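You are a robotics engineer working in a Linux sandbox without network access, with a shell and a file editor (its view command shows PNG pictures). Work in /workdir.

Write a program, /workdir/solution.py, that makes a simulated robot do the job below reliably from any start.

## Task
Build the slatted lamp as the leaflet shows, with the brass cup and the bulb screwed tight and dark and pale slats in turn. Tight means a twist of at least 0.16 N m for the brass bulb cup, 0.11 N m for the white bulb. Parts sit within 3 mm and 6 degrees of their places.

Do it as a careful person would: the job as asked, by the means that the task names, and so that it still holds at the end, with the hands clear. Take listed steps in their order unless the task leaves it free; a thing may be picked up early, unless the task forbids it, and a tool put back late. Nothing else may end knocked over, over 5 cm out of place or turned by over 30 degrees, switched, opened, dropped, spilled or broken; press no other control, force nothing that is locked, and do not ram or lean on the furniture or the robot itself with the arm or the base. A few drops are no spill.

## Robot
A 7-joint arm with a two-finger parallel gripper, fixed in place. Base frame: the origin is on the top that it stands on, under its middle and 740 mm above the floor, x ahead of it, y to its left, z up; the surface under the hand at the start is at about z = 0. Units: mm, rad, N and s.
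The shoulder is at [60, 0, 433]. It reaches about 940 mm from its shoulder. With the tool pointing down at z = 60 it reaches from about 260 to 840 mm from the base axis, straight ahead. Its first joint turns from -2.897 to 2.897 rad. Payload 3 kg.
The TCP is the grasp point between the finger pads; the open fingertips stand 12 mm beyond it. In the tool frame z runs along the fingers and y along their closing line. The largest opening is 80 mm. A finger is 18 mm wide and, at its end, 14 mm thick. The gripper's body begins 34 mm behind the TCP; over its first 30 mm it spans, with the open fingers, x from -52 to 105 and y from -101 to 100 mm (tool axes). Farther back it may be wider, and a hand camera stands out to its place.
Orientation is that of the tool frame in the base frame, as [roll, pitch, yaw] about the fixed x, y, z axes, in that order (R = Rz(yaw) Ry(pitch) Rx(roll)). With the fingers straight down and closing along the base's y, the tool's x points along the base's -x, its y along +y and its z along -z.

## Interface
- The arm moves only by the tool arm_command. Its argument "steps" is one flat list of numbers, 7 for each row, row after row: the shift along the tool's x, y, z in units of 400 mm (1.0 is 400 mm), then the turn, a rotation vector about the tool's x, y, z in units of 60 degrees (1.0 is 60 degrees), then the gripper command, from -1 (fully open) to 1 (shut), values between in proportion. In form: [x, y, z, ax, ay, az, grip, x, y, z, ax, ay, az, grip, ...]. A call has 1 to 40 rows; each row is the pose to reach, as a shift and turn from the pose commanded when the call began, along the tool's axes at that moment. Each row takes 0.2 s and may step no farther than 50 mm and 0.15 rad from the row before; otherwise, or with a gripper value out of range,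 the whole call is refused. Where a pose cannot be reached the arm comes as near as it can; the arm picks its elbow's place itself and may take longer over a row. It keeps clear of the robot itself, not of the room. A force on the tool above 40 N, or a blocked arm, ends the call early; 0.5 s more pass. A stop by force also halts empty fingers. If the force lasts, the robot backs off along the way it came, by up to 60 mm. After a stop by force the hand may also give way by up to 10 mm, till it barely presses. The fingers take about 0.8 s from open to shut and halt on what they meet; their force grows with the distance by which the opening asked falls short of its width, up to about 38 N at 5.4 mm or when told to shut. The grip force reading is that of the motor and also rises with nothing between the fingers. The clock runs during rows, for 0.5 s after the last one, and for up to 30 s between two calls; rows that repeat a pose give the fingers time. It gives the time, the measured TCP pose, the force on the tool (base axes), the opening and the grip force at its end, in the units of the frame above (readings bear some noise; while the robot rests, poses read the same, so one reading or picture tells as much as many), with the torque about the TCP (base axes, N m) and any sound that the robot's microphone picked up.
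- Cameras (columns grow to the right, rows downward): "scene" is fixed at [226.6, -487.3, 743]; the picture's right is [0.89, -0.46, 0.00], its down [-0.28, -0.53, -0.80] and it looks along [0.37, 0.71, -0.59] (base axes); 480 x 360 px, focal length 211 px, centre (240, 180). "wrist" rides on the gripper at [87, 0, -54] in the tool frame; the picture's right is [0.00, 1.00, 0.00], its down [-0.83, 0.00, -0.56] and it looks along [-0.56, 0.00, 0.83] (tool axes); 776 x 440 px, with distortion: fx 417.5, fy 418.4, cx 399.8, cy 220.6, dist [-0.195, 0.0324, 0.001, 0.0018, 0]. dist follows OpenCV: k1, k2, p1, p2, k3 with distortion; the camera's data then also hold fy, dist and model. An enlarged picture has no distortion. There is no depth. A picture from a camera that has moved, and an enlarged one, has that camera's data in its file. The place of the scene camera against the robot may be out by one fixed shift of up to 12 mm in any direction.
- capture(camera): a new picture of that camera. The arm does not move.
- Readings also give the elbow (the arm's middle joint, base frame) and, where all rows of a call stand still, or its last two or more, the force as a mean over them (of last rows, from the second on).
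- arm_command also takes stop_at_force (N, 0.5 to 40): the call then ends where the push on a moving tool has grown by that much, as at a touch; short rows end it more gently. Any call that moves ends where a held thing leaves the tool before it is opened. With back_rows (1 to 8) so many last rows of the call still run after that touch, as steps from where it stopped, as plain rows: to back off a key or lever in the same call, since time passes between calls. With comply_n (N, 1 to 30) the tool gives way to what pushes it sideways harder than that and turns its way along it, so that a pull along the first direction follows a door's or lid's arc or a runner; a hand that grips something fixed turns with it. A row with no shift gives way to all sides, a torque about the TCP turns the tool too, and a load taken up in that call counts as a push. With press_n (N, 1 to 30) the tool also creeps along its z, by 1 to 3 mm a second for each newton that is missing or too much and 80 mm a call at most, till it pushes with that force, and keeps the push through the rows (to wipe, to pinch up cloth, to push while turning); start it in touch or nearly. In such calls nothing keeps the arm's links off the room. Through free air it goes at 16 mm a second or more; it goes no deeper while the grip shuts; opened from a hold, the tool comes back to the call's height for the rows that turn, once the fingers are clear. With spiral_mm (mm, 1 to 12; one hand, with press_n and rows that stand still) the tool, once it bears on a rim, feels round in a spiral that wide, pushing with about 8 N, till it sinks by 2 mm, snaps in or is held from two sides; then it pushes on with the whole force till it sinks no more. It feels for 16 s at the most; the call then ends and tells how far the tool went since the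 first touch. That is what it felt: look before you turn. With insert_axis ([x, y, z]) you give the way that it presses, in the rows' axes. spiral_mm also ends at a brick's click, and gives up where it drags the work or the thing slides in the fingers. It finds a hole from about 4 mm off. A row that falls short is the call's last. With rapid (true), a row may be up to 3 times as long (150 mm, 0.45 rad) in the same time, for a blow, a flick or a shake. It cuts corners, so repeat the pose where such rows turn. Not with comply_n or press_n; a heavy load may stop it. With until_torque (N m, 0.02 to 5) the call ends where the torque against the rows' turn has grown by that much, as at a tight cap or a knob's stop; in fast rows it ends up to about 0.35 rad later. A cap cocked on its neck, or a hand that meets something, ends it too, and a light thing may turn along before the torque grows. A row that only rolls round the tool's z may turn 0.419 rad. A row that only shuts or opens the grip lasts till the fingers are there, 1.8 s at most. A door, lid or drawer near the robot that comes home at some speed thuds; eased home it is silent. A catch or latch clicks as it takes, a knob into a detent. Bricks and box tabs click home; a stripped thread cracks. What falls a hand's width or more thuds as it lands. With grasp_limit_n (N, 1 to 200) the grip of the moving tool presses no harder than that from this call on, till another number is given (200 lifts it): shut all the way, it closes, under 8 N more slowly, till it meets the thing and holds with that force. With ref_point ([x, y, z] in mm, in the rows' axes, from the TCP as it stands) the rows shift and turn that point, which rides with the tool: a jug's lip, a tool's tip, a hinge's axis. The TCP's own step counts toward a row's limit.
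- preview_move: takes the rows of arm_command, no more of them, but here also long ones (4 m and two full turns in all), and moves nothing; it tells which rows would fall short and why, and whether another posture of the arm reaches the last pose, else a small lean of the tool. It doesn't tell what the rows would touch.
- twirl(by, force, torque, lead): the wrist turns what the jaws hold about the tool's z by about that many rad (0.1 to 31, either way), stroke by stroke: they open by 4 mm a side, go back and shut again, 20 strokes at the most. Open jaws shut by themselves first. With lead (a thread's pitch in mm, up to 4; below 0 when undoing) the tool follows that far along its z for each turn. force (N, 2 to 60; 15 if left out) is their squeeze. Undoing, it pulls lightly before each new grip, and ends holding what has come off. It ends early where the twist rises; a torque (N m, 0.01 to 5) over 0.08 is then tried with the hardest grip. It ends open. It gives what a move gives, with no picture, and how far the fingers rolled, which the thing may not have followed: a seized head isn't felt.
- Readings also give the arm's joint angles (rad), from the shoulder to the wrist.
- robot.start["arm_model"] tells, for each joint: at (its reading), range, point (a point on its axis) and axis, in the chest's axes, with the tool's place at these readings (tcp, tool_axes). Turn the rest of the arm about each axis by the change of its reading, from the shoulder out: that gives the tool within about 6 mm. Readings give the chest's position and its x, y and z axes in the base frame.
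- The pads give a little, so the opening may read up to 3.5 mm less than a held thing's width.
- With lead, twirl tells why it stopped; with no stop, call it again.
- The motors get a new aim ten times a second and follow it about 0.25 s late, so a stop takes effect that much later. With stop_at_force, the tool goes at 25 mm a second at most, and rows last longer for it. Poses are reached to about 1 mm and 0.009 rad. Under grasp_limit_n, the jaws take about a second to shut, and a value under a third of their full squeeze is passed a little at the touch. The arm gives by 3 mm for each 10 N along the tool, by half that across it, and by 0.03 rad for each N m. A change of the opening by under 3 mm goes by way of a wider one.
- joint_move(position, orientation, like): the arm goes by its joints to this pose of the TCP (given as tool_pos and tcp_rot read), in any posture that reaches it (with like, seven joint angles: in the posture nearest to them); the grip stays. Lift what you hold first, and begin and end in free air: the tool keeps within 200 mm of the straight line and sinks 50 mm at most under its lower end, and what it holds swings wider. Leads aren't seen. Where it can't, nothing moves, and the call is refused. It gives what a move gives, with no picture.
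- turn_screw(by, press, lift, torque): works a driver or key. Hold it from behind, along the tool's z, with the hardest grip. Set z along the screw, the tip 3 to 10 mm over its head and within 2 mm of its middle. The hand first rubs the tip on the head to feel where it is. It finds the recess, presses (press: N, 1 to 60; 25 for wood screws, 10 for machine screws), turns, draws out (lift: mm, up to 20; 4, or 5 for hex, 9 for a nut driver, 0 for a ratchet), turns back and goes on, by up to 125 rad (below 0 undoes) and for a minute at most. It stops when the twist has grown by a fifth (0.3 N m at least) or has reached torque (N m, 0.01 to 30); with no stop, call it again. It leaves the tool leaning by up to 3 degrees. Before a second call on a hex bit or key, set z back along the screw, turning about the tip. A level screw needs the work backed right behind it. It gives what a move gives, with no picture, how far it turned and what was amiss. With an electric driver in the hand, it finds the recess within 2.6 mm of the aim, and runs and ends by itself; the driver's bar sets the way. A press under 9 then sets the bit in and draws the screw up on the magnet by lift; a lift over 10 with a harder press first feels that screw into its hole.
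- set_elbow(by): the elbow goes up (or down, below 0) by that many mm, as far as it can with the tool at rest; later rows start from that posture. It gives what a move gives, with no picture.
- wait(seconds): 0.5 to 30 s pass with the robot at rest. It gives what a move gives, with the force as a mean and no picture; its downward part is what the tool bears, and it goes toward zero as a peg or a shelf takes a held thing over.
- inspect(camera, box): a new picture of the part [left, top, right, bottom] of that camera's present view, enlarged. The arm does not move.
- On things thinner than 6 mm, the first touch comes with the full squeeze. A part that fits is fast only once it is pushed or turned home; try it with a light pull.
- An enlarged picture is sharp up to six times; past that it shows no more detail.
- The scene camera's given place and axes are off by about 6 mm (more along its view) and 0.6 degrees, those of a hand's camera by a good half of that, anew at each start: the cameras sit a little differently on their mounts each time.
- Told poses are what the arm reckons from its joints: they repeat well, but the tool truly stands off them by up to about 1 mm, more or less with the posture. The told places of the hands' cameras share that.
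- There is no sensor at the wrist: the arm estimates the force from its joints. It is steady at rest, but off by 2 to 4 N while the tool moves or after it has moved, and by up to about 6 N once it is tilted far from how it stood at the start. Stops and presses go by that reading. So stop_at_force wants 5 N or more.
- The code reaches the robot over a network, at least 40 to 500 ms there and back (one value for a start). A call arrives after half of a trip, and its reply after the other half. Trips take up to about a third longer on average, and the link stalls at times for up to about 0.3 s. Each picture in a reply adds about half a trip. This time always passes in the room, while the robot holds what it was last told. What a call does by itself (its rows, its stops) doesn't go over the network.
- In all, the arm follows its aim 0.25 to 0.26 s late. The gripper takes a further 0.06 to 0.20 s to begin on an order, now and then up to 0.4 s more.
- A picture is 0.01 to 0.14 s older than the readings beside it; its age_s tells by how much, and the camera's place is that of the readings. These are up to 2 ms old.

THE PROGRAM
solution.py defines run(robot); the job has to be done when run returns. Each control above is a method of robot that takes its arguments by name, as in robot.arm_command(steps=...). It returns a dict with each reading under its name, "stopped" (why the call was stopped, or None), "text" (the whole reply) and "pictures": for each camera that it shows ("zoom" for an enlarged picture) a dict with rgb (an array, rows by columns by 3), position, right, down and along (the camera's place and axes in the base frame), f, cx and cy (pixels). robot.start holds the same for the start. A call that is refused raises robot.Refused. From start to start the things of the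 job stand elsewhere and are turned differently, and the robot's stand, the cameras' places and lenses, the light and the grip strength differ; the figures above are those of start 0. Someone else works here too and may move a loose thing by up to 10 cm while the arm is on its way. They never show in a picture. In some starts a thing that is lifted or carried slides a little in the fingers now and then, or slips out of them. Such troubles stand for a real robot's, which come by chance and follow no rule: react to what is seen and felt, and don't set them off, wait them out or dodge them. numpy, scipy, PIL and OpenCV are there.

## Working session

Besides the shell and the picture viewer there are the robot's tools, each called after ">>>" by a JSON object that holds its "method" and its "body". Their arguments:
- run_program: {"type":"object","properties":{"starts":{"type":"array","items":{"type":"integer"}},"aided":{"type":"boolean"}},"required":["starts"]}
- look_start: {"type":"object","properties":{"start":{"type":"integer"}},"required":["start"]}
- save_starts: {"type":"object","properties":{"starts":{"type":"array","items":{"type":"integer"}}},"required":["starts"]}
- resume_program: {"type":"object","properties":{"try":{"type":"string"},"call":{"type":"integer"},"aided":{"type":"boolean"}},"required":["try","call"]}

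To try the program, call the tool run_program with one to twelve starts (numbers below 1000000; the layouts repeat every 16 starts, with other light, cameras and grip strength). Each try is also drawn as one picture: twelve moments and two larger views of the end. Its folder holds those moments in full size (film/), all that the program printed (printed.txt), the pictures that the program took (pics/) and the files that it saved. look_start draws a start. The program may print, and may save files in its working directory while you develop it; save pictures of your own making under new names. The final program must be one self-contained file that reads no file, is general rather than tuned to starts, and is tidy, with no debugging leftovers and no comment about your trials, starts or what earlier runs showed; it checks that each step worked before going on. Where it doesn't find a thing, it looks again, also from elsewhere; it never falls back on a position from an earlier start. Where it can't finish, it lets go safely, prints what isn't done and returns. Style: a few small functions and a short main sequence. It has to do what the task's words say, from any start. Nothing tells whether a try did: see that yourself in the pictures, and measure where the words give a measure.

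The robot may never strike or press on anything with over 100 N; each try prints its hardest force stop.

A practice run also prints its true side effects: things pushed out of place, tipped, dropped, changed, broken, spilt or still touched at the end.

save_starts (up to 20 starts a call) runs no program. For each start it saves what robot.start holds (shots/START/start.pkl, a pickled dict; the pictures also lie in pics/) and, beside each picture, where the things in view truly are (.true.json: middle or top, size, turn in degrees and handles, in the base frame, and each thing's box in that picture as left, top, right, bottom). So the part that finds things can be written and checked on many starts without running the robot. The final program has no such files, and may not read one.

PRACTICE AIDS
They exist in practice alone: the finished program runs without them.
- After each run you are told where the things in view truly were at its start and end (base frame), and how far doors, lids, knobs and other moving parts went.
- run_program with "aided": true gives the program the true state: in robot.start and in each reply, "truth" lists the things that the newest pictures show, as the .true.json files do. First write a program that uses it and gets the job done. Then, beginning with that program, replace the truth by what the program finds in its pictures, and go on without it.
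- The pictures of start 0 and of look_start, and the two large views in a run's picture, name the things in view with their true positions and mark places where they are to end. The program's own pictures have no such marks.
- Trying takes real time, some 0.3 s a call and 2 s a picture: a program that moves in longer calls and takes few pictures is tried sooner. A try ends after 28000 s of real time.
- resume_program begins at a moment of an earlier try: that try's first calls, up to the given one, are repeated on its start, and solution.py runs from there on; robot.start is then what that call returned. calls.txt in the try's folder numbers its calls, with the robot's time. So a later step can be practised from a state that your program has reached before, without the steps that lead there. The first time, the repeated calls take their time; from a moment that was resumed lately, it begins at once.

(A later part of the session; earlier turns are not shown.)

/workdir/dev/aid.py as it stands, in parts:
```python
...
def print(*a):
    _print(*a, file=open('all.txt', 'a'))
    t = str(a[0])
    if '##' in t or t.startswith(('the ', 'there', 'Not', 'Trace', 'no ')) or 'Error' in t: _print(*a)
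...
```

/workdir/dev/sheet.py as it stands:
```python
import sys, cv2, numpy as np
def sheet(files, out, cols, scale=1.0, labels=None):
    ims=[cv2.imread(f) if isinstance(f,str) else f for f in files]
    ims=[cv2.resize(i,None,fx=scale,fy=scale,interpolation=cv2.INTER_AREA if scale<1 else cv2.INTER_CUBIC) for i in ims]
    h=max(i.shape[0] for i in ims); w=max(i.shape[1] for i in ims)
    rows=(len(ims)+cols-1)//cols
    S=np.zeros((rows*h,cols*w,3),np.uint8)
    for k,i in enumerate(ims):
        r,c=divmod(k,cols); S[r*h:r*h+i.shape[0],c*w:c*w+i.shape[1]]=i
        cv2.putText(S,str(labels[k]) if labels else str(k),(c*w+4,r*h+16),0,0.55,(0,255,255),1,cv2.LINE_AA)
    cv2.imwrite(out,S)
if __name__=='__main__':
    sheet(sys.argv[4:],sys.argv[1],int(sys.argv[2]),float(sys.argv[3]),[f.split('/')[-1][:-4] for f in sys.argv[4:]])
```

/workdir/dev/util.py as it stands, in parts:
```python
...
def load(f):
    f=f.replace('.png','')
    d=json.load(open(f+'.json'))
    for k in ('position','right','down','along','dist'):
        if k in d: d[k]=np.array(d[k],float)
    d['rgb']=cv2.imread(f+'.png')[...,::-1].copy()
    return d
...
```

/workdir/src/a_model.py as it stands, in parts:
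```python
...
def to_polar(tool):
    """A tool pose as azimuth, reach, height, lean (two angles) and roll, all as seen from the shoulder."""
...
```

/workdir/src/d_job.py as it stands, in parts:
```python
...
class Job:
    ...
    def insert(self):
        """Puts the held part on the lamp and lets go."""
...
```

View /workdir/runs/027_start2/film.png

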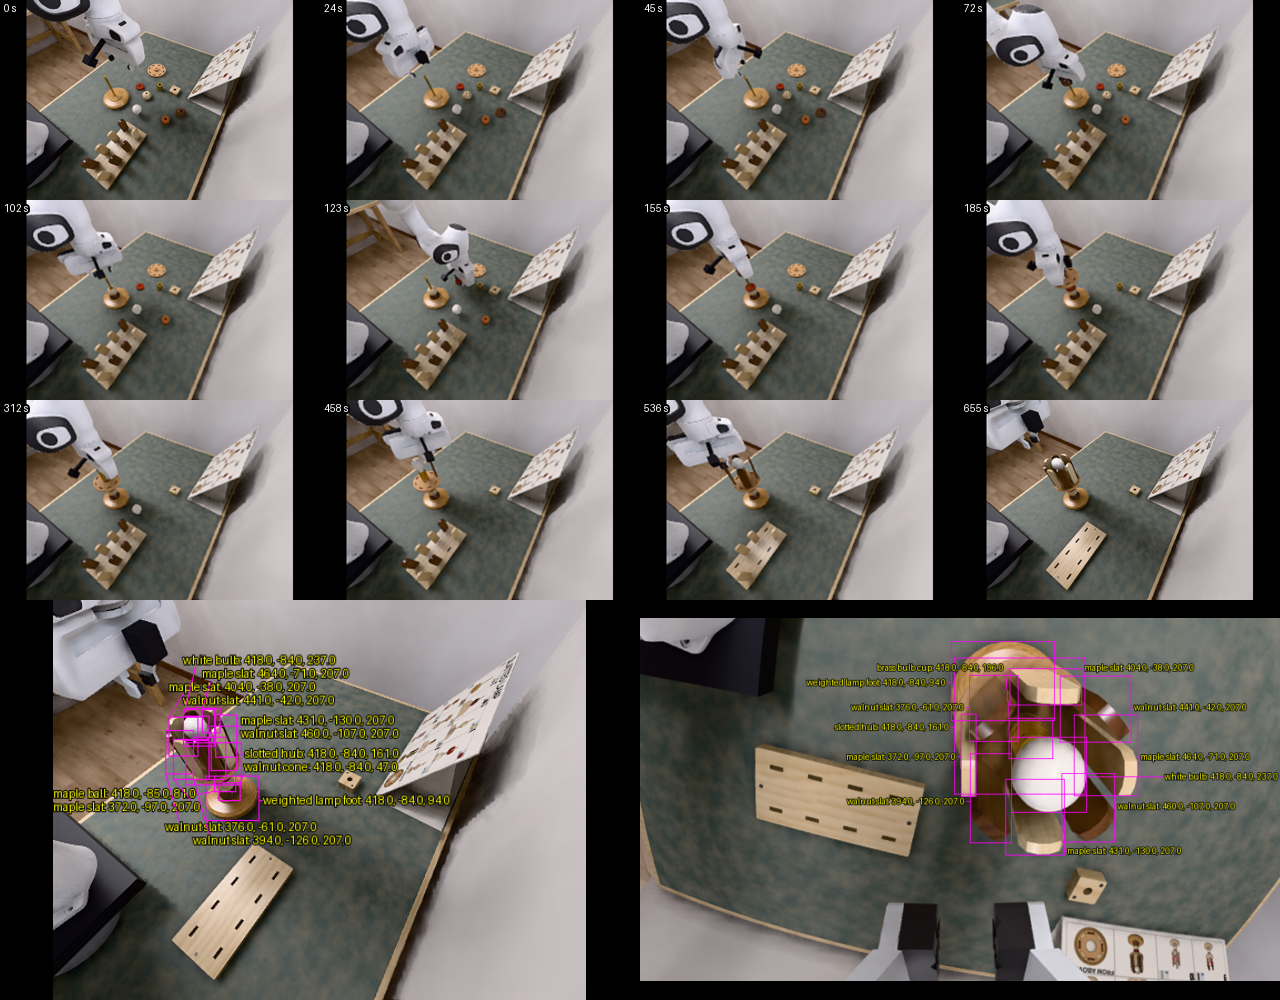

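>>> {"method": "run_program", "body": {"starts": [160,161,163,164,165,166,167,168,169,170,171,172], "aided": true}}

```text
start 160: the program ran to its end; ended at 59 s after 49 calls; force stops 0; side effects: none; picture: runs/028_start160/film.png
truly, at the start (base frame, mm): weighted lamp foot middle [337.0, 274.0, 94.0], turned 102.0 degrees; walnut cone middle [764.0, 421.0, 14.0], turned -52.0 degrees; maple ball middle [625.0, 89.0, 20.0], turned -80.0 degrees; red disc middle [543.0, 473.0, 8.0], turned -15.0 degrees; cherry spool middle [565.0, 263.0, 16.0], turned -47.0 degrees; slotted hub middle [664.0, 560.0, 12.0], turned 67.0 degrees; walnut slat middle [435.0, 145.0, 62.0], turned -135.0 degrees; maple slat middle [350.0, 60.0, 62.0], turned -135.0 degrees; walnut slat middle [442.0, 53.0, 62.0], turned -135.0 degrees; maple slat middle [392.0, 103.0, 62.0], turned -135.0 degrees; walnut slat middle [308.0, 18.0, 62.0], turned -135.0 degrees; maple slat middle [484.0, 95.0, 62.0], turned -135.0 degrees; walnut slat middle [400.0, 11.0, 62.0], turned -135.0 degrees; maple slat middle [357.0, -32.0, 62.0], turned -135.0 degrees; brass bulb cup middle [501.0, 47.0, 24.0], turned 69.0 degrees; white bulb middle [569.0, 380.0, 40.0], turned -139.0 degrees
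truly, at the end (base frame, mm): weighted lamp foot middle [337.0, 275.0, 94.0], turned 116.0 degrees; walnut cone middle [764.0, 421.0, 14.0], turned -52.0 degrees; maple ball middle [625.0, 89.0, 20.0], turned -80.0 degrees; red disc middle [543.0, 473.0, 8.0], turned -15.0 degrees; cherry spool middle [565.0, 263.0, 16.0], turned -47.0 degrees; slotted hub middle [664.0, 560.0, 12.0], turned 67.0 degrees; walnut slat middle [435.0, 145.0, 62.0], turned -135.0 degrees; maple slat middle [350.0, 60.0, 62.0], turned -135.0 degrees; walnut slat middle [442.0, 53.0, 62.0], turned -135.0 degrees; maple slat middle [392.0, 103.0, 62.0], turned -135.0 degrees; walnut slat middle [308.0, 18.0, 62.0], turned -135.0 degrees; maple slat middle [484.0, 95.0, 62.0], turned -135.0 degrees; walnut slat middle [400.0, 11.0, 62.0], turned -135.0 degrees; maple slat middle [357.0, -32.0, 62.0], turned -135.0 degrees; brass bulb cup middle [501.0, 47.0, 24.0], turned 69.0 degrees; white bulb middle [569.0, 380.0, 40.0], turned -139.0 degrees
  ## 55.9 foot in hand off [ 0.3 -0.6 12.4] tilt 0 0 w 9.6
Not finished: the foot has left the fingers

start 161: the program ran to its end; ended at 163 s after 102 calls; force stops 0; side effects: none; picture: runs/028_start161/film.png
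truly, at the start (base frame, mm): weighted lamp foot middle [47.0, 460.0, 94.0], turned -130.0 degrees; walnut cone middle [351.0, 304.0, 14.0], turned 2.0 degrees; maple ball middle [350.0, 525.0, 20.0], turned 139.0 degrees; red disc middle [86.0, 612.0, 8.0], turned 41.0 degrees; cherry spool middle [199.0, 798.0, 16.0], turned -10.0 degrees; slotted hub middle [80.0, 790.0, 12.0], turned 64.0 degrees; walnut slat middle [205.0, 310.0, 62.0], turned -90.0 degrees; maple slat middle [205.0, 190.0, 62.0], turned -90.0 degrees; walnut slat middle [275.0, 250.0, 62.0], turned -90.0 degrees; maple slat middle [205.0, 250.0, 62.0], turned -90.0 degrees; walnut slat middle [205.0, 130.0, 62.0], turned -90.0 degrees; maple slat middle [275.0, 310.0, 62.0], turned -90.0 degrees; walnut slat middle [275.0, 190.0, 62.0], turned -90.0 degrees; maple slat middle [275.0, 130.0, 62.0], turned -90.0 degrees; brass bulb cup middle [231.0, 514.0, 24.0], turned -48.0 degrees; white bulb middle [193.0, 444.0, 40.0], turned -16.0 degrees
truly, at the end (base frame, mm): weighted lamp foot middle [47.0, 460.0, 94.0], turned -130.0 degrees; walnut cone middle [47.0, 460.0, 48.0], turned 34.0 degrees; maple ball middle [47.0, 460.0, 81.0], turned 172.0 degrees; red disc middle [47.0, 460.0, 109.0], turned 46.0 degrees; cherry spool middle [245.0, 834.0, 19.0], turned -154.0 degrees; slotted hub middle [80.0, 790.0, 12.0], turned 64.0 degrees; walnut slat middle [205.0, 310.0, 62.0], turned -90.0 degrees; maple slat middle [205.0, 190.0, 62.0], turned -90.0 degrees; walnut slat middle [275.0, 250.0, 62.0], turned -90.0 degrees; maple slat middle [205.0, 250.0, 62.0], turned -90.0 degrees; walnut slat middle [205.0, 130.0, 62.0], turned -90.0 degrees; maple slat middle [275.0, 310.0, 62.0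], turned -90.0 degrees; walnut slat middle [275.0, 190.0, 62.0], turned -90.0 degrees; maple slat middle [275.0, 130.0, 62.0], turned -90.0 degrees; brass bulb cup middle [231.0, 514.0, 24.0], turned -48.0 degrees; white bulb middle [193.0, 444.0, 40.0], turned -16.0 degrees
  ## 104.0 ball in hand off [0.8 0.6 3.4] tilt 0 0 w 45.8
the spool has left the fingers
  ## recover 158.5 stopped in row 8: the held thing left the tool; the commanded pose is now the measured one None [188.5 774.5 270.2] 0.0
  ## now spool [245.0, 834.0, 19.0] tilt 90 yaw -154.0 was [188.7 774.4 268.3]
ile "solution.py", line 640, in run
    job.mount([job.part[kind]])
    ~~~~~~~~~^^^^^^^^^^^^^^^^^^
  File "solution.py", line 606, in mount
    self.recover()
    ~~~~~~~~~~~~^^
  File "solution.py", line 758, in recover
    if t['tilt'] > 10 and not (t['tilt'] > 170 and part.kind in ('ball', 'disc', 'spool')): raise RuntimeError('fallen over')
                                                                                            ^^^^^^^^^^^^^^^^^^^^^^^^^^^^^^^^^
RuntimeError: fallen over

start 163: the program ran to its end; ended at 830 s after 442 calls; force stops 1, the hardest at 40 N; side effects: none; picture: runs/028_start163/film.png
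truly, at the start (base frame, mm): weighted lamp foot middle [335.0, 246.0, 94.0], turned 155.0 degrees; walnut cone middle [469.0, 113.0, 14.0], turned -154.0 degrees; maple ball middle [460.0, 408.0, 20.0], turned -33.0 degrees; red disc middle [250.0, 115.0, 8.0], turned 111.0 degrees; cherry spool middle [505.0, 307.0, 16.0], turned 26.0 degrees; slotted hub middle [676.0, 428.0, 12.0], turned 93.0 degrees; walnut slat middle [329.0, -32.0, 62.0], turned -135.0 degrees; maple slat middle [244.0, -117.0, 62.0], turned -135.0 degrees; walnut slat middle [336.0, -124.0, 62.0], turned -135.0 degrees; maple slat middle [286.0, -74.0, 62.0], turned -135.0 degrees; walnut slat middle [202.0, -159.0, 62.0], turned -135.0 degrees; maple slat middle [378.0, -81.0, 62.0], turned -135.0 degrees; walnut slat middle [293.0, -166.0, 62.0], turned -135.0 degrees; maple slat middle [251.0, -209.0, 62.0], turned -135.0 degrees; brass bulb cup middle [525.0, 209.0, 24.0], turned 70.0 degrees; white bulb middle [395.0, 1.0, 40.0], turned -103.0 degrees
truly, at the end (base frame, mm): weighted lamp foot middle [335.0, 244.0, 94.0], turned 152.0 degrees; slotted hub middle [335.0, 244.0, 161.0], turned 109.0 degrees; walnut slat middle [289.0, 229.0, 207.0], turned -71.0 degrees; maple slat middle [314.0, 200.0, 207.0], turned 154.0 degrees; walnut slat middle [380.0, 260.0, 207.0], turned -71.0 degrees; maple slat middle [292.0, 265.0, 207.0], turned -116.0 degrees; walnut slat middle [319.0, 290.0, 207.0], turned -161.0 degrees; maple slat middle [378.0, 223.0, 207.0], turned -116.0 degrees; walnut slat middle [351.0, 199.0, 207.0], turned -161.0 degrees; maple slat middle [356.0, 287.0, 207.0], turned -26.0 degrees; brass bulb cup middle [335.0, 244.0, 196.0], turned 71.0 degrees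; white bulb middle [335.0, 244.0, 237.0], turned -26.0 degrees
  ## 155.1 spool in hand off [ 1.  -1.8 -1.7] tilt 1 1 w 38.6
the arm was stopped on its way
  ## recover 795.3 None None [286.  -74.9 156.7] 17.7

start 164: the program ran to its end; ended at 723 s after 348 calls; force stops 0; side effects: none; picture: runs/028_start164/film.png
truly, at the start (base frame, mm): weighted lamp foot middle [442.0, 333.0, 94.0], turned -177.0 degrees; walnut cone middle [183.0, 283.0, 14.0], turned 176.0 degrees; maple ball middle [242.0, 144.0, 20.0], turned 85.0 degrees; red disc middle [347.0, 486.0, 8.0], turned -55.0 degrees; cherry spool middle [392.0, 142.0, 16.0], turned 112.0 degrees; slotted hub middle [80.0, 390.0, 12.0], turned -87.0 degrees; walnut slat middle [590.0, 355.0, 62.0], turned 0.0 degrees; maple slat middle [710.0, 355.0, 62.0], turned 0.0 degrees; walnut slat middle [650.0, 425.0, 62.0], turned 0.0 degrees; maple slat middle [650.0, 355.0, 62.0], turned 0.0 degrees; walnut slat middle [770.0, 355.0, 62.0], turned 0.0 degrees; maple slat middle [590.0, 425.0, 62.0], turned 0.0 degrees; walnut slat middle [710.0, 425.0, 62.0], turned 0.0 degrees; maple slat middle [770.0, 425.0, 62.0], turned 0.0 degrees; brass bulb cup middle [216.0, 433.0, 24.0], turned -153.0 degrees; white bulb middle [438.0, 524.0, 40.0], turned 30.0 degrees
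truly, at the end (base frame, mm): weighted lamp foot middle [351.0, 363.0, 94.0], turned 111.0 degrees; walnut cone middle [351.0, 363.0, 47.0], turned 90.0 degrees; slotted hub middle [351.0, 363.0, 161.0], turned 167.0 degrees; walnut slat middle [398.0, 352.0, 207.0], turned 77.0 degrees; maple slat middle [325.0, 403.0, 207.0], turned 32.0 degrees; walnut slat middle [340.0, 316.0, 207.0], turned -13.0 degrees; maple slat middle [376.0, 323.0, 207.0], turned 32.0 degrees; walnut slat middle [362.0, 409.0, 207.0], turned -13.0 degrees; maple slat middle [392.0, 388.0, 207.0], turned 122.0 degrees; walnut slat middle [304.0, 373.0, 207.0], turned 76.0 degrees; maple slat middle [311.0, 338.0, 207.0], turned 122.0 degrees; brass bulb cup middle [351.0, 363.0, 196.0], turned 119.0 degrees; white bulb middle [351.0, 363.0, 237.0], turned 35.0 degrees
  ## 29.8 foot moved [-52.  16.  -0.]
  ## 34.0 foot moved [-35.  10.   0.]
  ## 342.9 foot moved [-4.  4.  0.]

start 165: the program ran to its end; ended at 693 s after 356 calls; force stops 0; side effects: none; picture: runs/028_start165/film.png
truly, at the start (base frame, mm): weighted lamp foot middle [421.0, -234.0, 94.0], turned -85.0 degrees; walnut cone middle [559.0, -230.0, 14.0], turned 173.0 degrees; maple ball middle [615.0, -122.0, 20.0], turned 106.0 degrees; red disc middle [285.0, -208.0, 8.0], turned -107.0 degrees; cherry spool middle [691.0, -182.0, 16.0], turned 65.0 degrees; slotted hub middle [827.0, -351.0, 12.0], turned 82.0 degrees; walnut slat middle [260.0, -305.0, 62.0], turned 180.0 degrees; maple slat middle [140.0, -305.0, 62.0], turned 180.0 degrees; walnut slat middle [200.0, -375.0, 62.0], turned 180.0 degrees; maple slat middle [200.0, -305.0, 62.0], turned 180.0 degrees; walnut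 slat middle [80.0, -305.0, 62.0], turned 180.0 degrees; maple slat middle [260.0, -375.0, 62.0], turned 180.0 degrees; walnut slat middle [140.0, -375.0, 62.0], turned 180.0 degrees; maple slat middle [80.0, -375.0, 62.0], turned 180.0 degrees; brass bulb cup middle [313.0, -390.0, 24.0], turned 110.0 degrees; white bulb middle [550.0, -328.0, 40.0], turned -90.0 degrees
truly, at the end (base frame, mm): weighted lamp foot middle [420.0, -233.0, 94.0], turned -89.0 degrees; walnut cone middle [420.0, -233.0, 47.0], turned 166.0 degrees; maple ball middle [420.0, -233.0, 81.0], turned 94.0 degrees; slotted hub middle [420.0, -234.0, 161.0], turned -96.0 degrees; walnut slat middle [415.0, -282.0, 207.0], turned 174.0 degrees; maple slat middle [457.0, -204.0, 207.0], turned 129.0 degrees; walnut slat middle [468.0, -239.0, 207.0], turned -96.0 degrees; maple slat middle [390.0, -197.0, 207.0], turned -141.0 degrees; walnut slat middle [425.0, -186.0, 207.0], turned 174.0 degrees; maple slat middle [383.0, -264.0, 207.0], turned 129.0 degrees; walnut slat middle [373.0, -229.0, 207.0], turned -96.0 degrees; maple slat middle [450.0, -271.0, 207.0], turned -141.0 degrees; brass bulb cup middle [420.0, -233.0, 196.0], turned 108.0 degrees; white bulb middle [420.0, -233.0, 237.0], turned -84.0 degrees
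  ## 123.4 disc moved [-40.  23.   0.]
the disc has moved
  ## recover 123.4 None None [ 284.6 -208.5   57.6] 60.1
  ## now disc [220.0, -170.0, 8.0] tilt 0 yaw -113.0 was [ 245. -185.    8.]

start 166: the program ran to its end; ended at 659 s after 364 calls; force stops 0; side effects: none; picture: runs/028_start166/film.png
truly, at the start (base frame, mm): weighted lamp foot middle [375.0, 367.0, 94.0], turned -151.0 degrees; walnut cone middle [563.0, 65.0, 14.0], turned -39.0 degrees; maple ball middle [563.0, 305.0, 20.0], turned 4.0 degrees; red disc middle [467.0, 524.0, 8.0], turned 79.0 degrees; cherry spool middle [634.0, 273.0, 16.0], turned -154.0 degrees; slotted hub middle [712.0, 431.0, 12.0], turned 128.0 degrees; walnut slat middle [435.0, 145.0, 62.0], turned -135.0 degrees; maple slat middle [350.0, 60.0, 62.0], turned -135.0 degrees; walnut slat middle [442.0, 53.0, 62.0], turned -135.0 degrees; maple slat middle [392.0, 103.0, 62.0], turned -135.0 degrees; walnut slat middle [308.0, 18.0, 62.0], turned -135.0 degrees; maple slat middle [484.0, 96.0, 62.0], turned -135.0 degrees; walnut slat middle [400.0, 11.0, 62.0], turned -135.0 degrees; maple slat middle [357.0, -32.0, 62.0], turned -135.0 degrees; brass bulb cup middle [641.0, 90.0, 24.0], turned 155.0 degrees; white bulb middle [560.0, 582.0, 40.0], turned 131.0 degrees
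truly, at the end (base frame, mm): weighted lamp foot middle [375.0, 367.0, 94.0], turned -151.0 degrees; walnut cone middle [375.0, 367.0, 47.0], turned -30.0 degrees; maple ball middle [375.0, 367.0, 81.0], turned 14.0 degrees; red disc middle [375.0, 367.0, 109.0], turned 76.0 degrees; slotted hub middle [375.0, 367.0, 161.0], turned 136.0 degrees; walnut slat middle [341.0, 400.0, 207.0], turned -134.0 degrees; maple slat middle [375.0, 415.0, 207.0], turned -179.0 degrees; walnut slat middle [410.0, 333.0, 207.0], turned -134.0 degrees; maple slat middle [423.0, 367.0, 207.0], turned -89.0 degrees; walnut slat middle [409.0, 401.0, 207.0], turned -44.0 degrees; maple slat middle [328.0, 366.0, 207.0], turned -89.0 degrees; walnut slat middle [342.0, 332.0, 207.0], turned -44.0 degrees; maple slat middle [376.0, 319.0, 207.0], turned -179.0 degrees; brass bulb cup middle [375.0, 367.0, 196.0], turned -179.0 degrees; white bulb middle [375.0, 367.0, 237.0], turned 140.0 degrees
  ## 72.2 ball moved [-43.  36.   0.]
the ball has moved
  ## recover 72.2 None None [563.8 304.9  65.5] 58.8

start 167: the program ran to its end; ended at 711 s after 355 calls; force stops 0; side effects: none; picture: runs/028_start167/film.png
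truly, at the start (base frame, mm): weighted lamp foot middle [498.0, -275.0, 94.0], turned -175.0 degrees; walnut cone middle [304.0, -444.0, 14.0], turned 136.0 degrees; maple ball middle [522.0, -500.0, 20.0], turned -45.0 degrees; red disc middle [522.0, -147.0, 8.0], turned -54.0 degrees; cherry spool middle [356.0, -228.0, 16.0], turned 19.0 degrees; slotted hub middle [757.0, -180.0, 12.0], turned 138.0 degrees; walnut slat middle [310.0, -305.0, 62.0], turned 180.0 degrees; maple slat middle [190.0, -305.0, 62.0], turned 180.0 degrees; walnut slat middle [250.0, -375.0, 62.0], turned 180.0 degrees; maple slat middle [250.0, -305.0, 62.0], turned 180.0 degrees; walnut slat middle [130.0, -305.0, 62.0], turned 180.0 degrees; maple slat middle [310.0, -375.0, 62.0], turned 180.0 degrees; walnut slat middle [190.0, -375.0, 62.0], turned 180.0 degrees; maple slat middle [130.0, -375.0, 62.0], turned 180.0 degrees; brass bulb cup middle [331.0, -98.0, 24.0], turned 32.0 degrees; white bulb middle [612.0, -147.0, 40.0], turned -33.0 degrees
truly, at the end (base frame, mm): weighted lamp foot middle [498.0, -275.0, 94.0], turned -174.0 degrees; slotted hub middle [497.0, -275.0, 161.0], turned 119.0 degrees; walnut slat middle [456.0, -299.0, 207.0], turned 119.0 degrees; maple slat middle [451.0, -263.0, 207.0], turned -106.0 degrees; walnut slat middle [520.0, -317.0, 207.0], turned -151.0 degrees; maple slat middle [510.0, -229.0, 207.0], turned 164.0 degrees; walnut slat middle [539.0, -252.0, 207.0], turned 119.0 degrees; maple slat middle [484.0, -321.0, 207.0], turned 164.0 degrees; walnut slat middle [474.0, -233.0, 207.0], turned -151.0 degrees; maple slat middle [543.0, -289.0, 207.0], turned -106.0 degrees; brass bulb cup middle [498.0, -275.0, 196.0], turned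 -2.0 degrees; white bulb middle [498.0, -275.0, 237.0], turned -56.0 degrees

start 168: the program ran to its end; ended at 762 s after 375 calls; force stops 0; side effects: none; picture: runs/028_start168/film.png
truly, at the start (base frame, mm): weighted lamp foot middle [353.0, -85.0, 94.0], turned 34.0 degrees; walnut cone middle [674.0, 43.0, 14.0], turned 164.0 degrees; maple ball middle [545.0, -237.0, 20.0], turned -108.0 degrees; red disc middle [711.0, -176.0, 8.0], turned 34.0 degrees; cherry spool middle [763.0, -284.0, 16.0], turned -38.0 degrees; slotted hub middle [852.0, -23.0, 12.0], turned -80.0 degrees; walnut slat middle [360.0, -205.0, 62.0], turned 180.0 degrees; maple slat middle [240.0, -205.0, 62.0], turned 180.0 degrees; walnut slat middle [300.0, -275.0, 62.0], turned 180.0 degrees; maple slat middle [300.0, -205.0, 62.0], turned 180.0 degrees; walnut slat middle [180.0, -205.0, 62.0], turned 180.0 degrees; maple slat middle [360.0, -275.0, 62.0], turned 180.0 degrees; walnut slat middle [240.0, -275.0, 62.0], turned 180.0 degrees; maple slat middle [180.0, -275.0, 62.0], turned 180.0 degrees; brass bulb cup middle [835.0, -199.0, 24.0], turned 133.0 degrees; white bulb middle [531.0, -119.0, 40.0], turned 101.0 degrees
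truly, at the end (base frame, mm): weighted lamp foot middle [410.0, 3.0, 94.0], turned -33.0 degrees; walnut cone middle [410.0, 3.0, 47.0], turned 87.0 degrees; maple ball middle [410.0, 3.0, 81.0], turned -155.0 degrees; slotted hub middle [410.0, 3.0, 161.0], turned -77.0 degrees; walnut slat middle [399.0, 50.0, 207.0], turned -166.0 degrees; maple slat middle [369.0, 28.0, 207.0], turned -122.0 degrees; walnut slat middle [421.0, -44.0, 207.0], turned -167.0 degrees; maple slat middle [436.0, 44.0, 207.0], turned 148.0 degrees; walnut slat middle [363.0, -8.0, 207.0], turned 103.0 degrees; maple slat middle [451.0, -23.0, 207.0], turned -121.0 degrees; walnut slat middle [457.0, 14.0, 207.0], turned -77.0 degrees; maple slat middle [385.0, -38.0, 207.0], turned 148.0 degrees; brass bulb cup middle [410.0, 3.0, 196.0], turned 45.0 degrees; white bulb middle [410.0, 3.0, 237.0], turned 123.0 degrees
  ## 213.6 hub in hand off [-2.5  0.3 -3.1] tilt 0 0 w 30.1
  ## 219.4 hub in hand off [1.5 0.4 3. ] tilt 0 0 w 30.1
  ## 254.6 cup moved [-64.   -2.    0.5]
the cup has moved
  ## recover 254.6 None None [ 828.6 -197.6   79. ] 39.1
  ## 392.0 foot moved [0. 4. 0.]

start 169: the program ran to its end; ended at 839 s after 375 calls; force stops 0; side effects: none; picture: runs/028_start169/film.png
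truly, at the start (base frame, mm): weighted lamp foot middle [492.0, 471.0, 94.0], turned 176.0 degrees; walnut cone middle [388.0, 65.0, 14.0], turned -121.0 degrees; maple ball middle [119.0, 287.0, 20.0], turned -67.0 degrees; red disc middle [497.0, 124.0, 8.0], turned 175.0 degrees; cherry spool middle [158.0, 66.0, 16.0], turned 3.0 degrees; slotted hub middle [-7.0, 283.0, 12.0], turned 108.0 degrees; walnut slat middle [540.0, 305.0, 62.0], turned 0.0 degrees; maple slat middle [660.0, 305.0, 62.0], turned 0.0 degrees; walnut slat middle [600.0, 375.0, 62.0], turned 0.0 degrees; maple slat middle [600.0, 305.0, 62.0], turned 0.0 degrees; walnut slat middle [720.0, 305.0, 62.0], turned 0.0 degrees; maple slat middle [540.0, 375.0, 62.0], turned 0.0 degrees; walnut slat middle [660.0, 375.0, 62.0], turned 0.0 degrees; maple slat middle [720.0, 375.0, 62.0], turned 0.0 degrees; brass bulb cup middle [346.0, 191.0, 24.0], turned 23.0 degrees; white bulb middle [376.0, 318.0, 40.0], turned 29.0 degrees
truly, at the end (base frame, mm): weighted lamp foot middle [409.0, 523.0, 94.0], turned -179.0 degrees; slotted hub middle [409.0, 522.0, 161.0], turned 35.0 degrees; walnut slat middle [381.0, 561.0, 207.0], turned 34.0 degrees; maple slat middle [362.0, 530.0, 207.0], turned 80.0 degrees; walnut slat middle [437.0, 483.0, 207.0], turned 34.0 degrees; maple slat middle [456.0, 514.0, 207.0], turned 80.0 degrees; walnut slat middle [448.0, 550.0, 207.0], turned 126.0 degrees; maple slat middle [401.0, 475.0, 207.0], turned -10.0 degrees; walnut slat middle [370.0, 495.0, 207.0], turned 125.0 degrees; maple slat middle [417.0, 569.0, 207.0], turned 170.0 degrees; brass bulb cup middle [409.0, 523.0, 196.0], turned 26.0 degrees; white bulb middle [409.0, 523.0, 237.0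], turned 16.0 degrees
  ## 85.1 foot moved [-1.  3.  0.]

start 170: the program ran to its end; ended at 609 s after 302 calls; force stops 0; side effects: none; picture: runs/028_start170/film.png
truly, at the start (base frame, mm): weighted lamp foot middle [45.0, 369.0, 94.0], turned 129.0 degrees; walnut cone middle [117.0, 696.0, 14.0], turned 125.0 degrees; maple ball middle [325.0, 422.0, 20.0], turned -148.0 degrees; red disc middle [223.0, 405.0, 8.0], turned 174.0 degrees; cherry spool middle [187.0, 475.0, 16.0], turned 50.0 degrees; slotted hub middle [156.0, 818.0, 12.0], turned -172.0 degrees; walnut slat middle [205.0, 260.0, 62.0], turned -90.0 degrees; maple slat middle [205.0, 140.0, 62.0], turned -90.0 degrees; walnut slat middle [275.0, 200.0, 62.0], turned -90.0 degrees; maple slat middle [205.0, 200.0, 62.0], turned -90.0 degrees; walnut slat middle [205.0, 80.0, 62.0], turned -90.0 degrees; maple slat middle [275.0, 260.0, 62.0], turned -90.0 degrees; walnut slat middle [275.0, 140.0, 62.0], turned -90.0 degrees; maple slat middle [275.0, 80.0, 62.0], turned -90.0 degrees; brass bulb cup middle [400.0, 412.0, 24.0], turned -99.0 degrees; white bulb middle [69.0, 550.0, 40.0], turned -116.0 degrees
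truly, at the end (base frame, mm): weighted lamp foot middle [45.0, 367.0, 94.0], turned 126.0 degrees; walnut cone middle [46.0, 367.0, 47.0], turned 131.0 degrees; maple ball middle [46.0, 368.0, 81.0], turned -123.0 degrees; slotted hub middle [45.0, 367.0, 161.0], turned 41.0 degrees; walnut slat middle [81.0, 399.0, 207.0], turned -49.0 degrees; maple slat middle [206.0, 73.0, 31.0], turned 5.0 degrees; walnut slat middle [9.0, 335.0, 207.0], turned -49.0 degrees; maple slat middle [205.0, 154.0, 48.0], turned -89.0 degrees; walnut slat middle [77.0, 331.0, 207.0], turned -139.0 degrees; maple slat middle [93.0, 364.0, 207.0], turned -94.0 degrees; walnut slat middle [14.0, 403.0, 207.0], turned 41.0 degrees; maple slat middle [275.0, 80.0, 62.0], turned -90.0 degrees; brass bulb cup middle [45.0, 367.0, 196.0], turned -92.0 degrees; white bulb middle [45.0, 367.0, 237.0], turned -125.0 degrees
the disc has left the fingers
  ## recover 122.0 None None [222.6 405.6  58.6] 35.5
  ## now disc [227.0, 413.0, 8.0] tilt 0 yaw 177.0 was [222.6 406.3  53.4]
the maple slat has left the fingers
  ## recover 604.5 None None [205.7 199.9 153.1] 0.0
  ## now maple slat [206.0, 73.0, 31.0] tilt 90 yaw 5.0 was [205.  140.   62.5]
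n job.slats if wood in slat.name])
    ~~~~~~~~~^^^^^^^^^^^^^^^^^^^^^^^^^^^^^^^^^^^^^^^^^^^^^^^^^^^
  File "solution.py", line 606, in mount
    self.recover()
    ~~~~~~~~~~~~^^
  File "solution.py", line 758, in recover
    if t['tilt'] > 10 and not (t['tilt'] > 170 and part.kind in ('ball', 'disc', 'spool')): raise RuntimeError('fallen over')
                                                                                            ^^^^^^^^^^^^^^^^^^^^^^^^^^^^^^^^^
RuntimeError: fallen over

start 171: the program ran to its end; ended at 712 s after 365 calls; force stops 1, the hardest at 40 N; side effects: none; picture: runs/028_start171/film.png
truly, at the start (base frame, mm): weighted lamp foot middle [499.0, 215.0, 94.0], turned -125.0 degrees; walnut cone middle [681.0, 64.0, 14.0], turned 20.0 degrees; maple ball middle [577.0, 398.0, 20.0], turned 4.0 degrees; red disc middle [355.0, 105.0, 8.0], turned -133.0 degrees; cherry spool middle [560.0, 37.0, 16.0], turned -17.0 degrees; slotted hub middle [739.0, 254.0, 12.0], turned -132.0 degrees; walnut slat middle [435.0, -67.0, 62.0], turned -135.0 degrees; maple slat middle [350.0, -152.0, 62.0], turned -135.0 degrees; walnut slat middle [442.0, -159.0, 62.0], turned -135.0 degrees; maple slat middle [392.0, -110.0, 62.0], turned -135.0 degrees; walnut slat middle [308.0, -194.0, 62.0], turned -135.0 degrees; maple slat middle [484.0, -117.0, 62.0], turned -135.0 degrees; walnut slat middle [400.0, -202.0, 62.0], turned -135.0 degrees; maple slat middle [357.0, -244.0, 62.0], turned -135.0 degrees; brass bulb cup middle [838.0, 198.0, 24.0], turned -112.0 degrees; white bulb middle [668.0, -64.0, 40.0], turned 165.0 degrees
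truly, at the end (base frame, mm): weighted lamp foot middle [499.0, 215.0, 94.0], turned -125.0 degrees; walnut cone middle [499.0, 215.0, 47.0], turned 47.0 degrees; maple ball middle [499.0, 215.0, 81.0], turned -10.0 degrees; slotted hub middle [499.0, 215.0, 161.0], turned -123.0 degrees; walnut slat middle [539.0, 189.0, 207.0], turned -123.0 degrees; maple slat middle [509.0, 168.0, 207.0], turned -168.0 degrees; walnut slat middle [459.0, 241.0, 207.0], turned -123.0 degrees; maple slat middle [452.0, 205.0, 207.0], turned -78.0 degrees; walnut slat middle [473.0, 175.0, 207.0], turned -33.0 degrees; maple slat middle [546.0, 225.0, 207.0], turned -78.0 degrees; walnut slat middle [525.0, 256.0, 207.0], turned -33.0 degrees; maple slat middle [489.0, 262.0, 207.0], turned -168.0 degrees; brass bulb cup middle [499.0, 215.0, 196.0], turned -108.0 degrees; white bulb middle [499.0, 215.0, 237.0], turned -162.0 degrees

start 172: the program ran to its end; ended at 533 s after 245 calls; force stops 0; side effects: none; picture: runs/028_start172/film.png
truly, at the start (base frame, mm): weighted lamp foot middle [571.0, 189.0, 94.0], turned 0.0 degrees; walnut cone middle [367.0, 141.0, 14.0], turned -125.0 degrees; maple ball middle [439.0, 255.0, 20.0], turned -156.0 degrees; red disc middle [526.0, 334.0, 8.0], turned -1.0 degrees; cherry spool middle [301.0, 338.0, 16.0], turned 97.0 degrees; slotted hub middle [234.0, 84.0, 12.0], turned -64.0 degrees; walnut slat middle [690.0, 255.0, 62.0], turned 0.0 degrees; maple slat middle [810.0, 255.0, 62.0], turned 0.0 degrees; walnut slat middle [750.0, 325.0, 62.0], turned 0.0 degrees; maple slat middle [750.0, 255.0, 62.0], turned 0.0 degrees; walnut slat middle [870.0, 255.0, 62.0], turned 0.0 degrees;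 maple slat middle [690.0, 325.0, 62.0], turned 0.0 degrees; walnut slat middle [810.0, 325.0, 62.0], turned 0.0 degrees; maple slat middle [870.0, 325.0, 62.0], turned 0.0 degrees; brass bulb cup middle [632.0, 65.0, 24.0], turned 83.0 degrees; white bulb middle [426.0, 359.0, 40.0], turned -109.0 degrees
truly, at the end (base frame, mm): weighted lamp foot middle [571.0, 189.0, 94.0], turned 0.0 degrees; walnut cone middle [572.0, 189.0, 47.0], turned -132.0 degrees; maple ball middle [571.0, 190.0, 81.0], turned -164.0 degrees; slotted hub middle [571.0, 189.0, 161.0], turned -75.0 degrees; walnut slat middle [583.0, 143.0, 207.0], turned 15.0 degrees; maple slat middle [810.0, 255.0, 62.0], turned 0.0 degrees; walnut slat middle [559.0, 235.0, 207.0], turned 15.0 degrees; maple slat middle [750.0, 255.0, 62.0], turned 0.0 degrees; walnut slat middle [870.0, 255.0, 62.0], turned 0.0 degrees; maple slat middle [690.0, 325.0, 62.0], turned 0.0 degrees; walnut slat middle [810.0, 325.0, 62.0], turned 0.0 degrees; maple slat middle [870.0, 325.0, 62.0], turned 0.0 degrees; brass bulb cup middle [571.0, 189.0, 196.0], turned 74.0 degrees; white bulb middle [571.0, 189.0, 237.0], turned -132.0 degrees
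the walnut slat is out of reach
  ## recover 484.9 None None [582.4 141.9 295. ] 16.6
the walnut slat is out of reach
  ## recover 493.3 None None [582.8 142.5 355. ] 16.6
the walnut slat is out of reach
  ## recover 502.8 None None [582.8 142.1 414.7] 16.6
the walnut slat is out of reach
  ## recover 509.9 None None [582.8 142.4 474.8] 16.6
the walnut slat is out of reach
  ## recover 517.0 None None [582.6 142.2 534.5] 16.6
the walnut slat is out of reach
  ## recover 524.5 None None [582.6 142.1 594.8] 16.6
Not finished: the walnut slat could not be put in its place
```

```bash
cd /workdir && for s in 160 163 171; do echo == $s; grep -v "lower 0 -\?[01]\." runs/028_start$s/all.txt | cut -c1-150 | grep -v " seat (array" ; done; tail -12 runs/028_start160/calls.txt; grep -h "twirl" runs/028_start1*/all.txt | cut -c1-110 | awk '{print substr($0,1,200)}' | sed 's/the twist at the wrist rose to the torque asked for/TWIST/' | paste - - | cut -c1-160
```

```text
== 160
survey done 0 8 38.6
  ## 55.9 foot in hand off [ 0.3 -0.6 12.4] tilt 0 0 w 9.6
Not finished: the foot has left the fingers
== 163
survey done 3 8 41.2
   lower 0 38.3 [-2.5, 0.5, 0.1]
   lower 1 -1.4 [-3.8, 1.7, 1.3]
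   lower 0 46.3 [-2.0, -3.8, 3.5]
   lower 1 45.8 [-2.5, -1.7, 2.6]
   lower 2 -1.1 [0.0, -0.3, -0.6]
  ## 155.1 spool in hand off [ 1.  -1.8 -1.7] tilt 1 1 w 38.6
   lower 0 45.5 [0.3, 1.8, 0.6]
   lower 1 45.2 [-1.2, 0.7, 0.6]
   lower 2 -0.9 [-0.9, 2.0, 0.0]
   twirl None 18.85 None [334.2, 246.1, 208.4]
   twirl the twist at the wrist rose to the torque asked for 0.192 None [334.7, 246.1, 207.4]
   twirl None 18.675 None [334.0, 245.8, 255.6]
   twirl the twist at the wrist rose to the torque asked for 0.209 None [334.1, 245.3, 255.8]
   lower 0 12.4 [-1.6, 1.4, 0.9]
   lower 1 12.4 [-1.1, 1.5, 1.3]
   lower 2 0.8 [-2.5, -2.2, 5.6]
   lower 0 12.3 [-0.4, -0.5, 2.6]
   lower 1 12.3 [-1.4, 0.2, 3.0]
   lower 2 0.6 [0.4, -1.4, 3.5]
the arm was stopped on its way
  ## recover 795.3 None None [286.  -74.9 156.7] 17.7
== 171
survey done 11 8 43.3
   lower 0 48.1 [-2.1, -0.4, 0.4]
   lower 1 48.0 [-2.0, -1.2, 0.7]
   lower 2 -1.1 [-1.8, -0.7, -0.5]
   lower 0 44.4 [-0.7, -0.1, -0.6]
   lower 1 -1.5 [-0.9, -3.2, -1.4]
   twirl None 18.151 None [499.2, 214.9, 206.4]
   twirl the twist at the wrist rose to the torque asked for 0.716 None [499.1, 215.7, 205.8]
   twirl None 17.977 None [499.3, 215.3, 257.3]
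   twirl the twist at the wrist rose to the torque asked for 0.559 None [499.3, 215.3, 256.0]
   lower 0 10.7 [-3.2, -1.1, -0.4]
   lower 1 0.8 [-2.8, -0.1, 1.3]
38 47.6 s arm_command
39 49.6 s arm_command
40 49.7 s capture
41 50.6 s arm_command
42 53.0 s arm_command
43 54.2 s arm_command
44 55.9 s arm_command
45 56.0 s capture
46 56.6 s preview_move
47 57.3 s arm_command
48 58.9 s arm_command
49 59.0 s capture
   twirl None 18.85 None [334.2, 246.1, 208.4]	   twirl TWIST 0.192 None [334.7, 246.1, 207.4]
   twirl None 18.675 None [334.0, 245.8, 255.6]	   twirl TWIST 0.209 None [334.1, 245.3, 255.8]
   twirl None 17.977 None [355.0, 359.0, 208.0]	   twirl TWIST 3.211 None [353.9, 358.0, 205.8]
   twirl None 17.977 None [350.9, 362.9, 256.0]	   twirl TWIST 0.559 None [351.2, 363.2, 255.3]
   twirl None 18.151 None [420.9, -233.0, 207.2]	   twirl TWIST 1.117 None [420.3, -233.4, 206.6]
   twirl None 17.977 None [420.5, -232.5, 256.3]	   twirl TWIST 0.559 None [420.1, -232.7, 255.8]
   twirl None 18.151 None [374.5, 367.4, 206.6]	   twirl TWIST 0.733 None [374.7, 367.2, 206.2]
   twirl None 17.977 None [374.5, 367.6, 253.8]	   twirl TWIST 0.559 None [374.7, 367.4, 253.3]
   twirl None 18.675 None [498.2, -275.2, 207.1]	   twirl TWIST 0.192 None [497.7, -275.1, 206.9]
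   twirl None 18.151 None [497.7, -275.4, 255.3]	   twirl TWIST 0.384 None [498.0, -275.1, 254.9]
   twirl None 17.977 None [410.0, -1.3, 207.6]	   twirl TWIST 3.142 None [409.8, 0.2, 206.6]
   twirl TWIST 18.012 None [410.3, 3.2, 256.8]	   twirl None 18.5 None [408.2, 522.8, 207.0]
   twirl TWIST 0.733 None [408.7, 521.7, 206.4]	   twirl None 18.5 None [408.3, 522.2, 257.4]
   twirl TWIST 0.384 None [408.2, 522.0, 258.0]	   twirl None 17.977 None [45.2, 369.3, 206.8]
   twirl TWIST 1.117 None [45.0, 369.6, 206.4]	   twirl None 16.755 None [45.5, 367.7, 256.2]
   twirl TWIST 1.815 None [45.4, 367.8, 255.0]	   twirl None 18.151 None [499.2, 214.9, 206.4]
   twirl TWIST 0.716 None [499.1, 215.7, 205.8]	   twirl None 17.977 None [499.3, 215.3, 257.3]
   twirl TWIST 0.559 None [499.3, 215.3, 256.0]	   twirl None 18.675 None [570.6, 188.5, 207.4]
   twirl TWIST 0.192 None [570.6, 188.5, 206.9]	   twirl None 18.151 None [570.5, 188.9, 254.8]
   twirl TWIST 0.384 None [570.4, 188.2, 254.1]	
```

View /workdir/runs/028_start170/film.png

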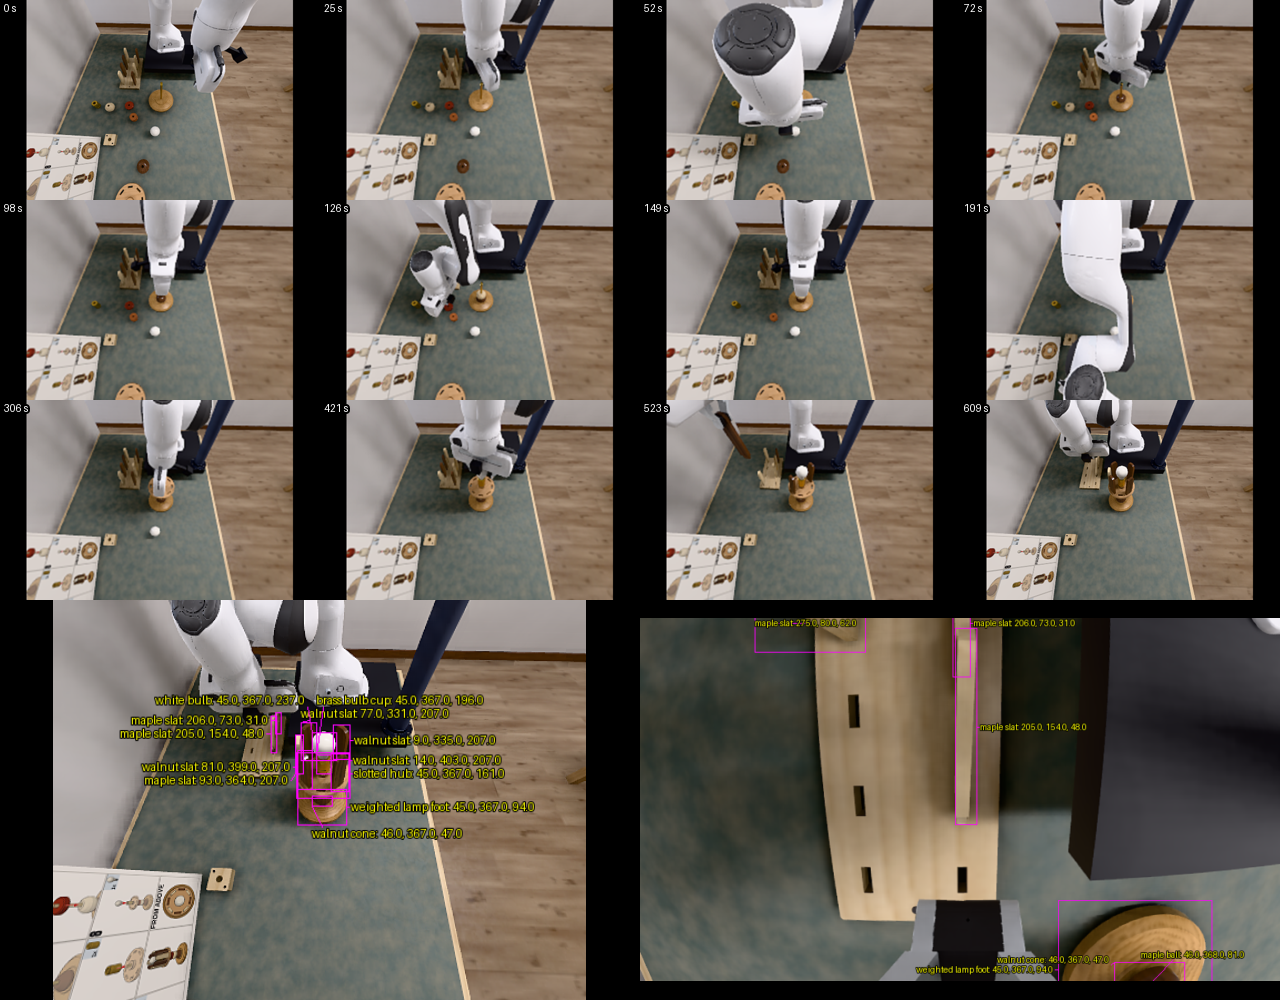

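```bash
cd /workdir && cat > dev/lg.py <<'E'
import sys,pickle,glob; sys.path.insert(0,'/workdir/dev')
from util import *
exec(open('/workdir/src/a_model.py').read())
def log(run):
    L=pickle.load(open(f'/workdir/runs/{run}/log.pkl','rb'))
    F=sorted(f for f in glob.glob(f'/workdir/runs/{run}/pics/*_wrist.png') if '000_' not in f)
    for l,f in zip(L,F): l['file']=f
    if len(L)!=len(F): print('mismatch',run,len(L),len(F))
    return L
E
python3 - <<'E'
exec(open('dev/lg.py').read())
L=log('028_start170')
for l in L[-4:]: print(l['tag'],l['part'],l['clock'],to_polar(l['tool']),l['tool'][:3,3],l['width'],l['file'][-14:])
for run in ('028_start163','028_start171'):
    L=log(run)
    if run[-1]=='3':
        for l in L:
            if 775<l['clock']<810: print(l['tag'],l['part'],l['clock'],to_polar(l['tool']),l['tool'][:3,3],l['width'],l['file'][-14:])
E
tail -12 runs/028_start170/calls.txt; ls runs/028_start171; grep -n -i "force\|stop" runs/028_start171/calls.txt runs/028_start163/calls.txt | head; awk '$2>785 && $2<797' runs/028_start163/calls.txt
```

```text
lamp+hand None 584.6 [  1.48 366.03 267.2    0.01   0.01   0.02] [ 93.4 364.5 267.2] 7.7 /322_wrist.png
lamp+seat None 590.1 [  1.48 365.05 297.     0.01   0.01   0.02] [ 92.5 363.6 297. ] 16.7 /328_wrist.png
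look maple slat 599.1 [  0.94 246.92 152.8   -0.17   0.23   0.62] [204.8 200.  152.8] 17.7 /333_wrist.png
recover+lamp None 608.2 [  0.94 247.67 167.5   -0.17   0.29   0.64] [206.9 199.4 167.5] 0.0 /340_wrist.png
lamp+hand None 776.5 [  0.67 323.14 268.1    0.37   0.18  -1.13] [313.1 200.9 268.1] 7.5 /443_wrist.png
lamp+seat None 783.4 [  0.67 323.02 298.1    0.38   0.18  -1.13] [313.1 200.7 298.1] 16.5 /451_wrist.png
recover+lamp None 799.2 [ -0.32 238.21 217.1   -0.25   0.39   1.1 ] [286.  -75.3 217.1] 17.7 /459_wrist.png
look maple slat 804.1 [ -0.31 238.47 152.4   -0.25   0.13   1.1 ] [286.8 -73.7 152.4] 17.7 /464_wrist.png
291 594.9 s set_elbow
292 595.5 s preview_move
293 599.1 s arm_command
294 599.2 s capture
295 600.1 s arm_command
296 602.5 s arm_command
297 603.5 s arm_command
298 604.5 s arm_command
299 605.5 s arm_command
300 608.2 s wait
301 608.3 s capture
302 608.5 s capture
all.txt
calls.txt
film
film.png
log.pkl
pics
printed.txt
solution.py
409 785.8 s arm_command
410 788.4 s set_elbow
411 789.3 s preview_move
412 794.0 s arm_command
413 795.3 s arm_command
414 796.6 s arm_command
```

```bash
cd /workdir && python3 - <<'E'
exec(open('dev/lg.py').read())
L=log('028_start167')
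F=[l['file'] for l in L if l['tag']=='lamp+hand'][:9]
F+=[[l['file'] for l in L if l['tag']=='lamp+hand'][k] for k in (14,16,22)]
import subprocess; subprocess.run(['python3','dev/sheet.py','dev/s.png','3','0.7']+F)
E
```

```text
(no output)
```

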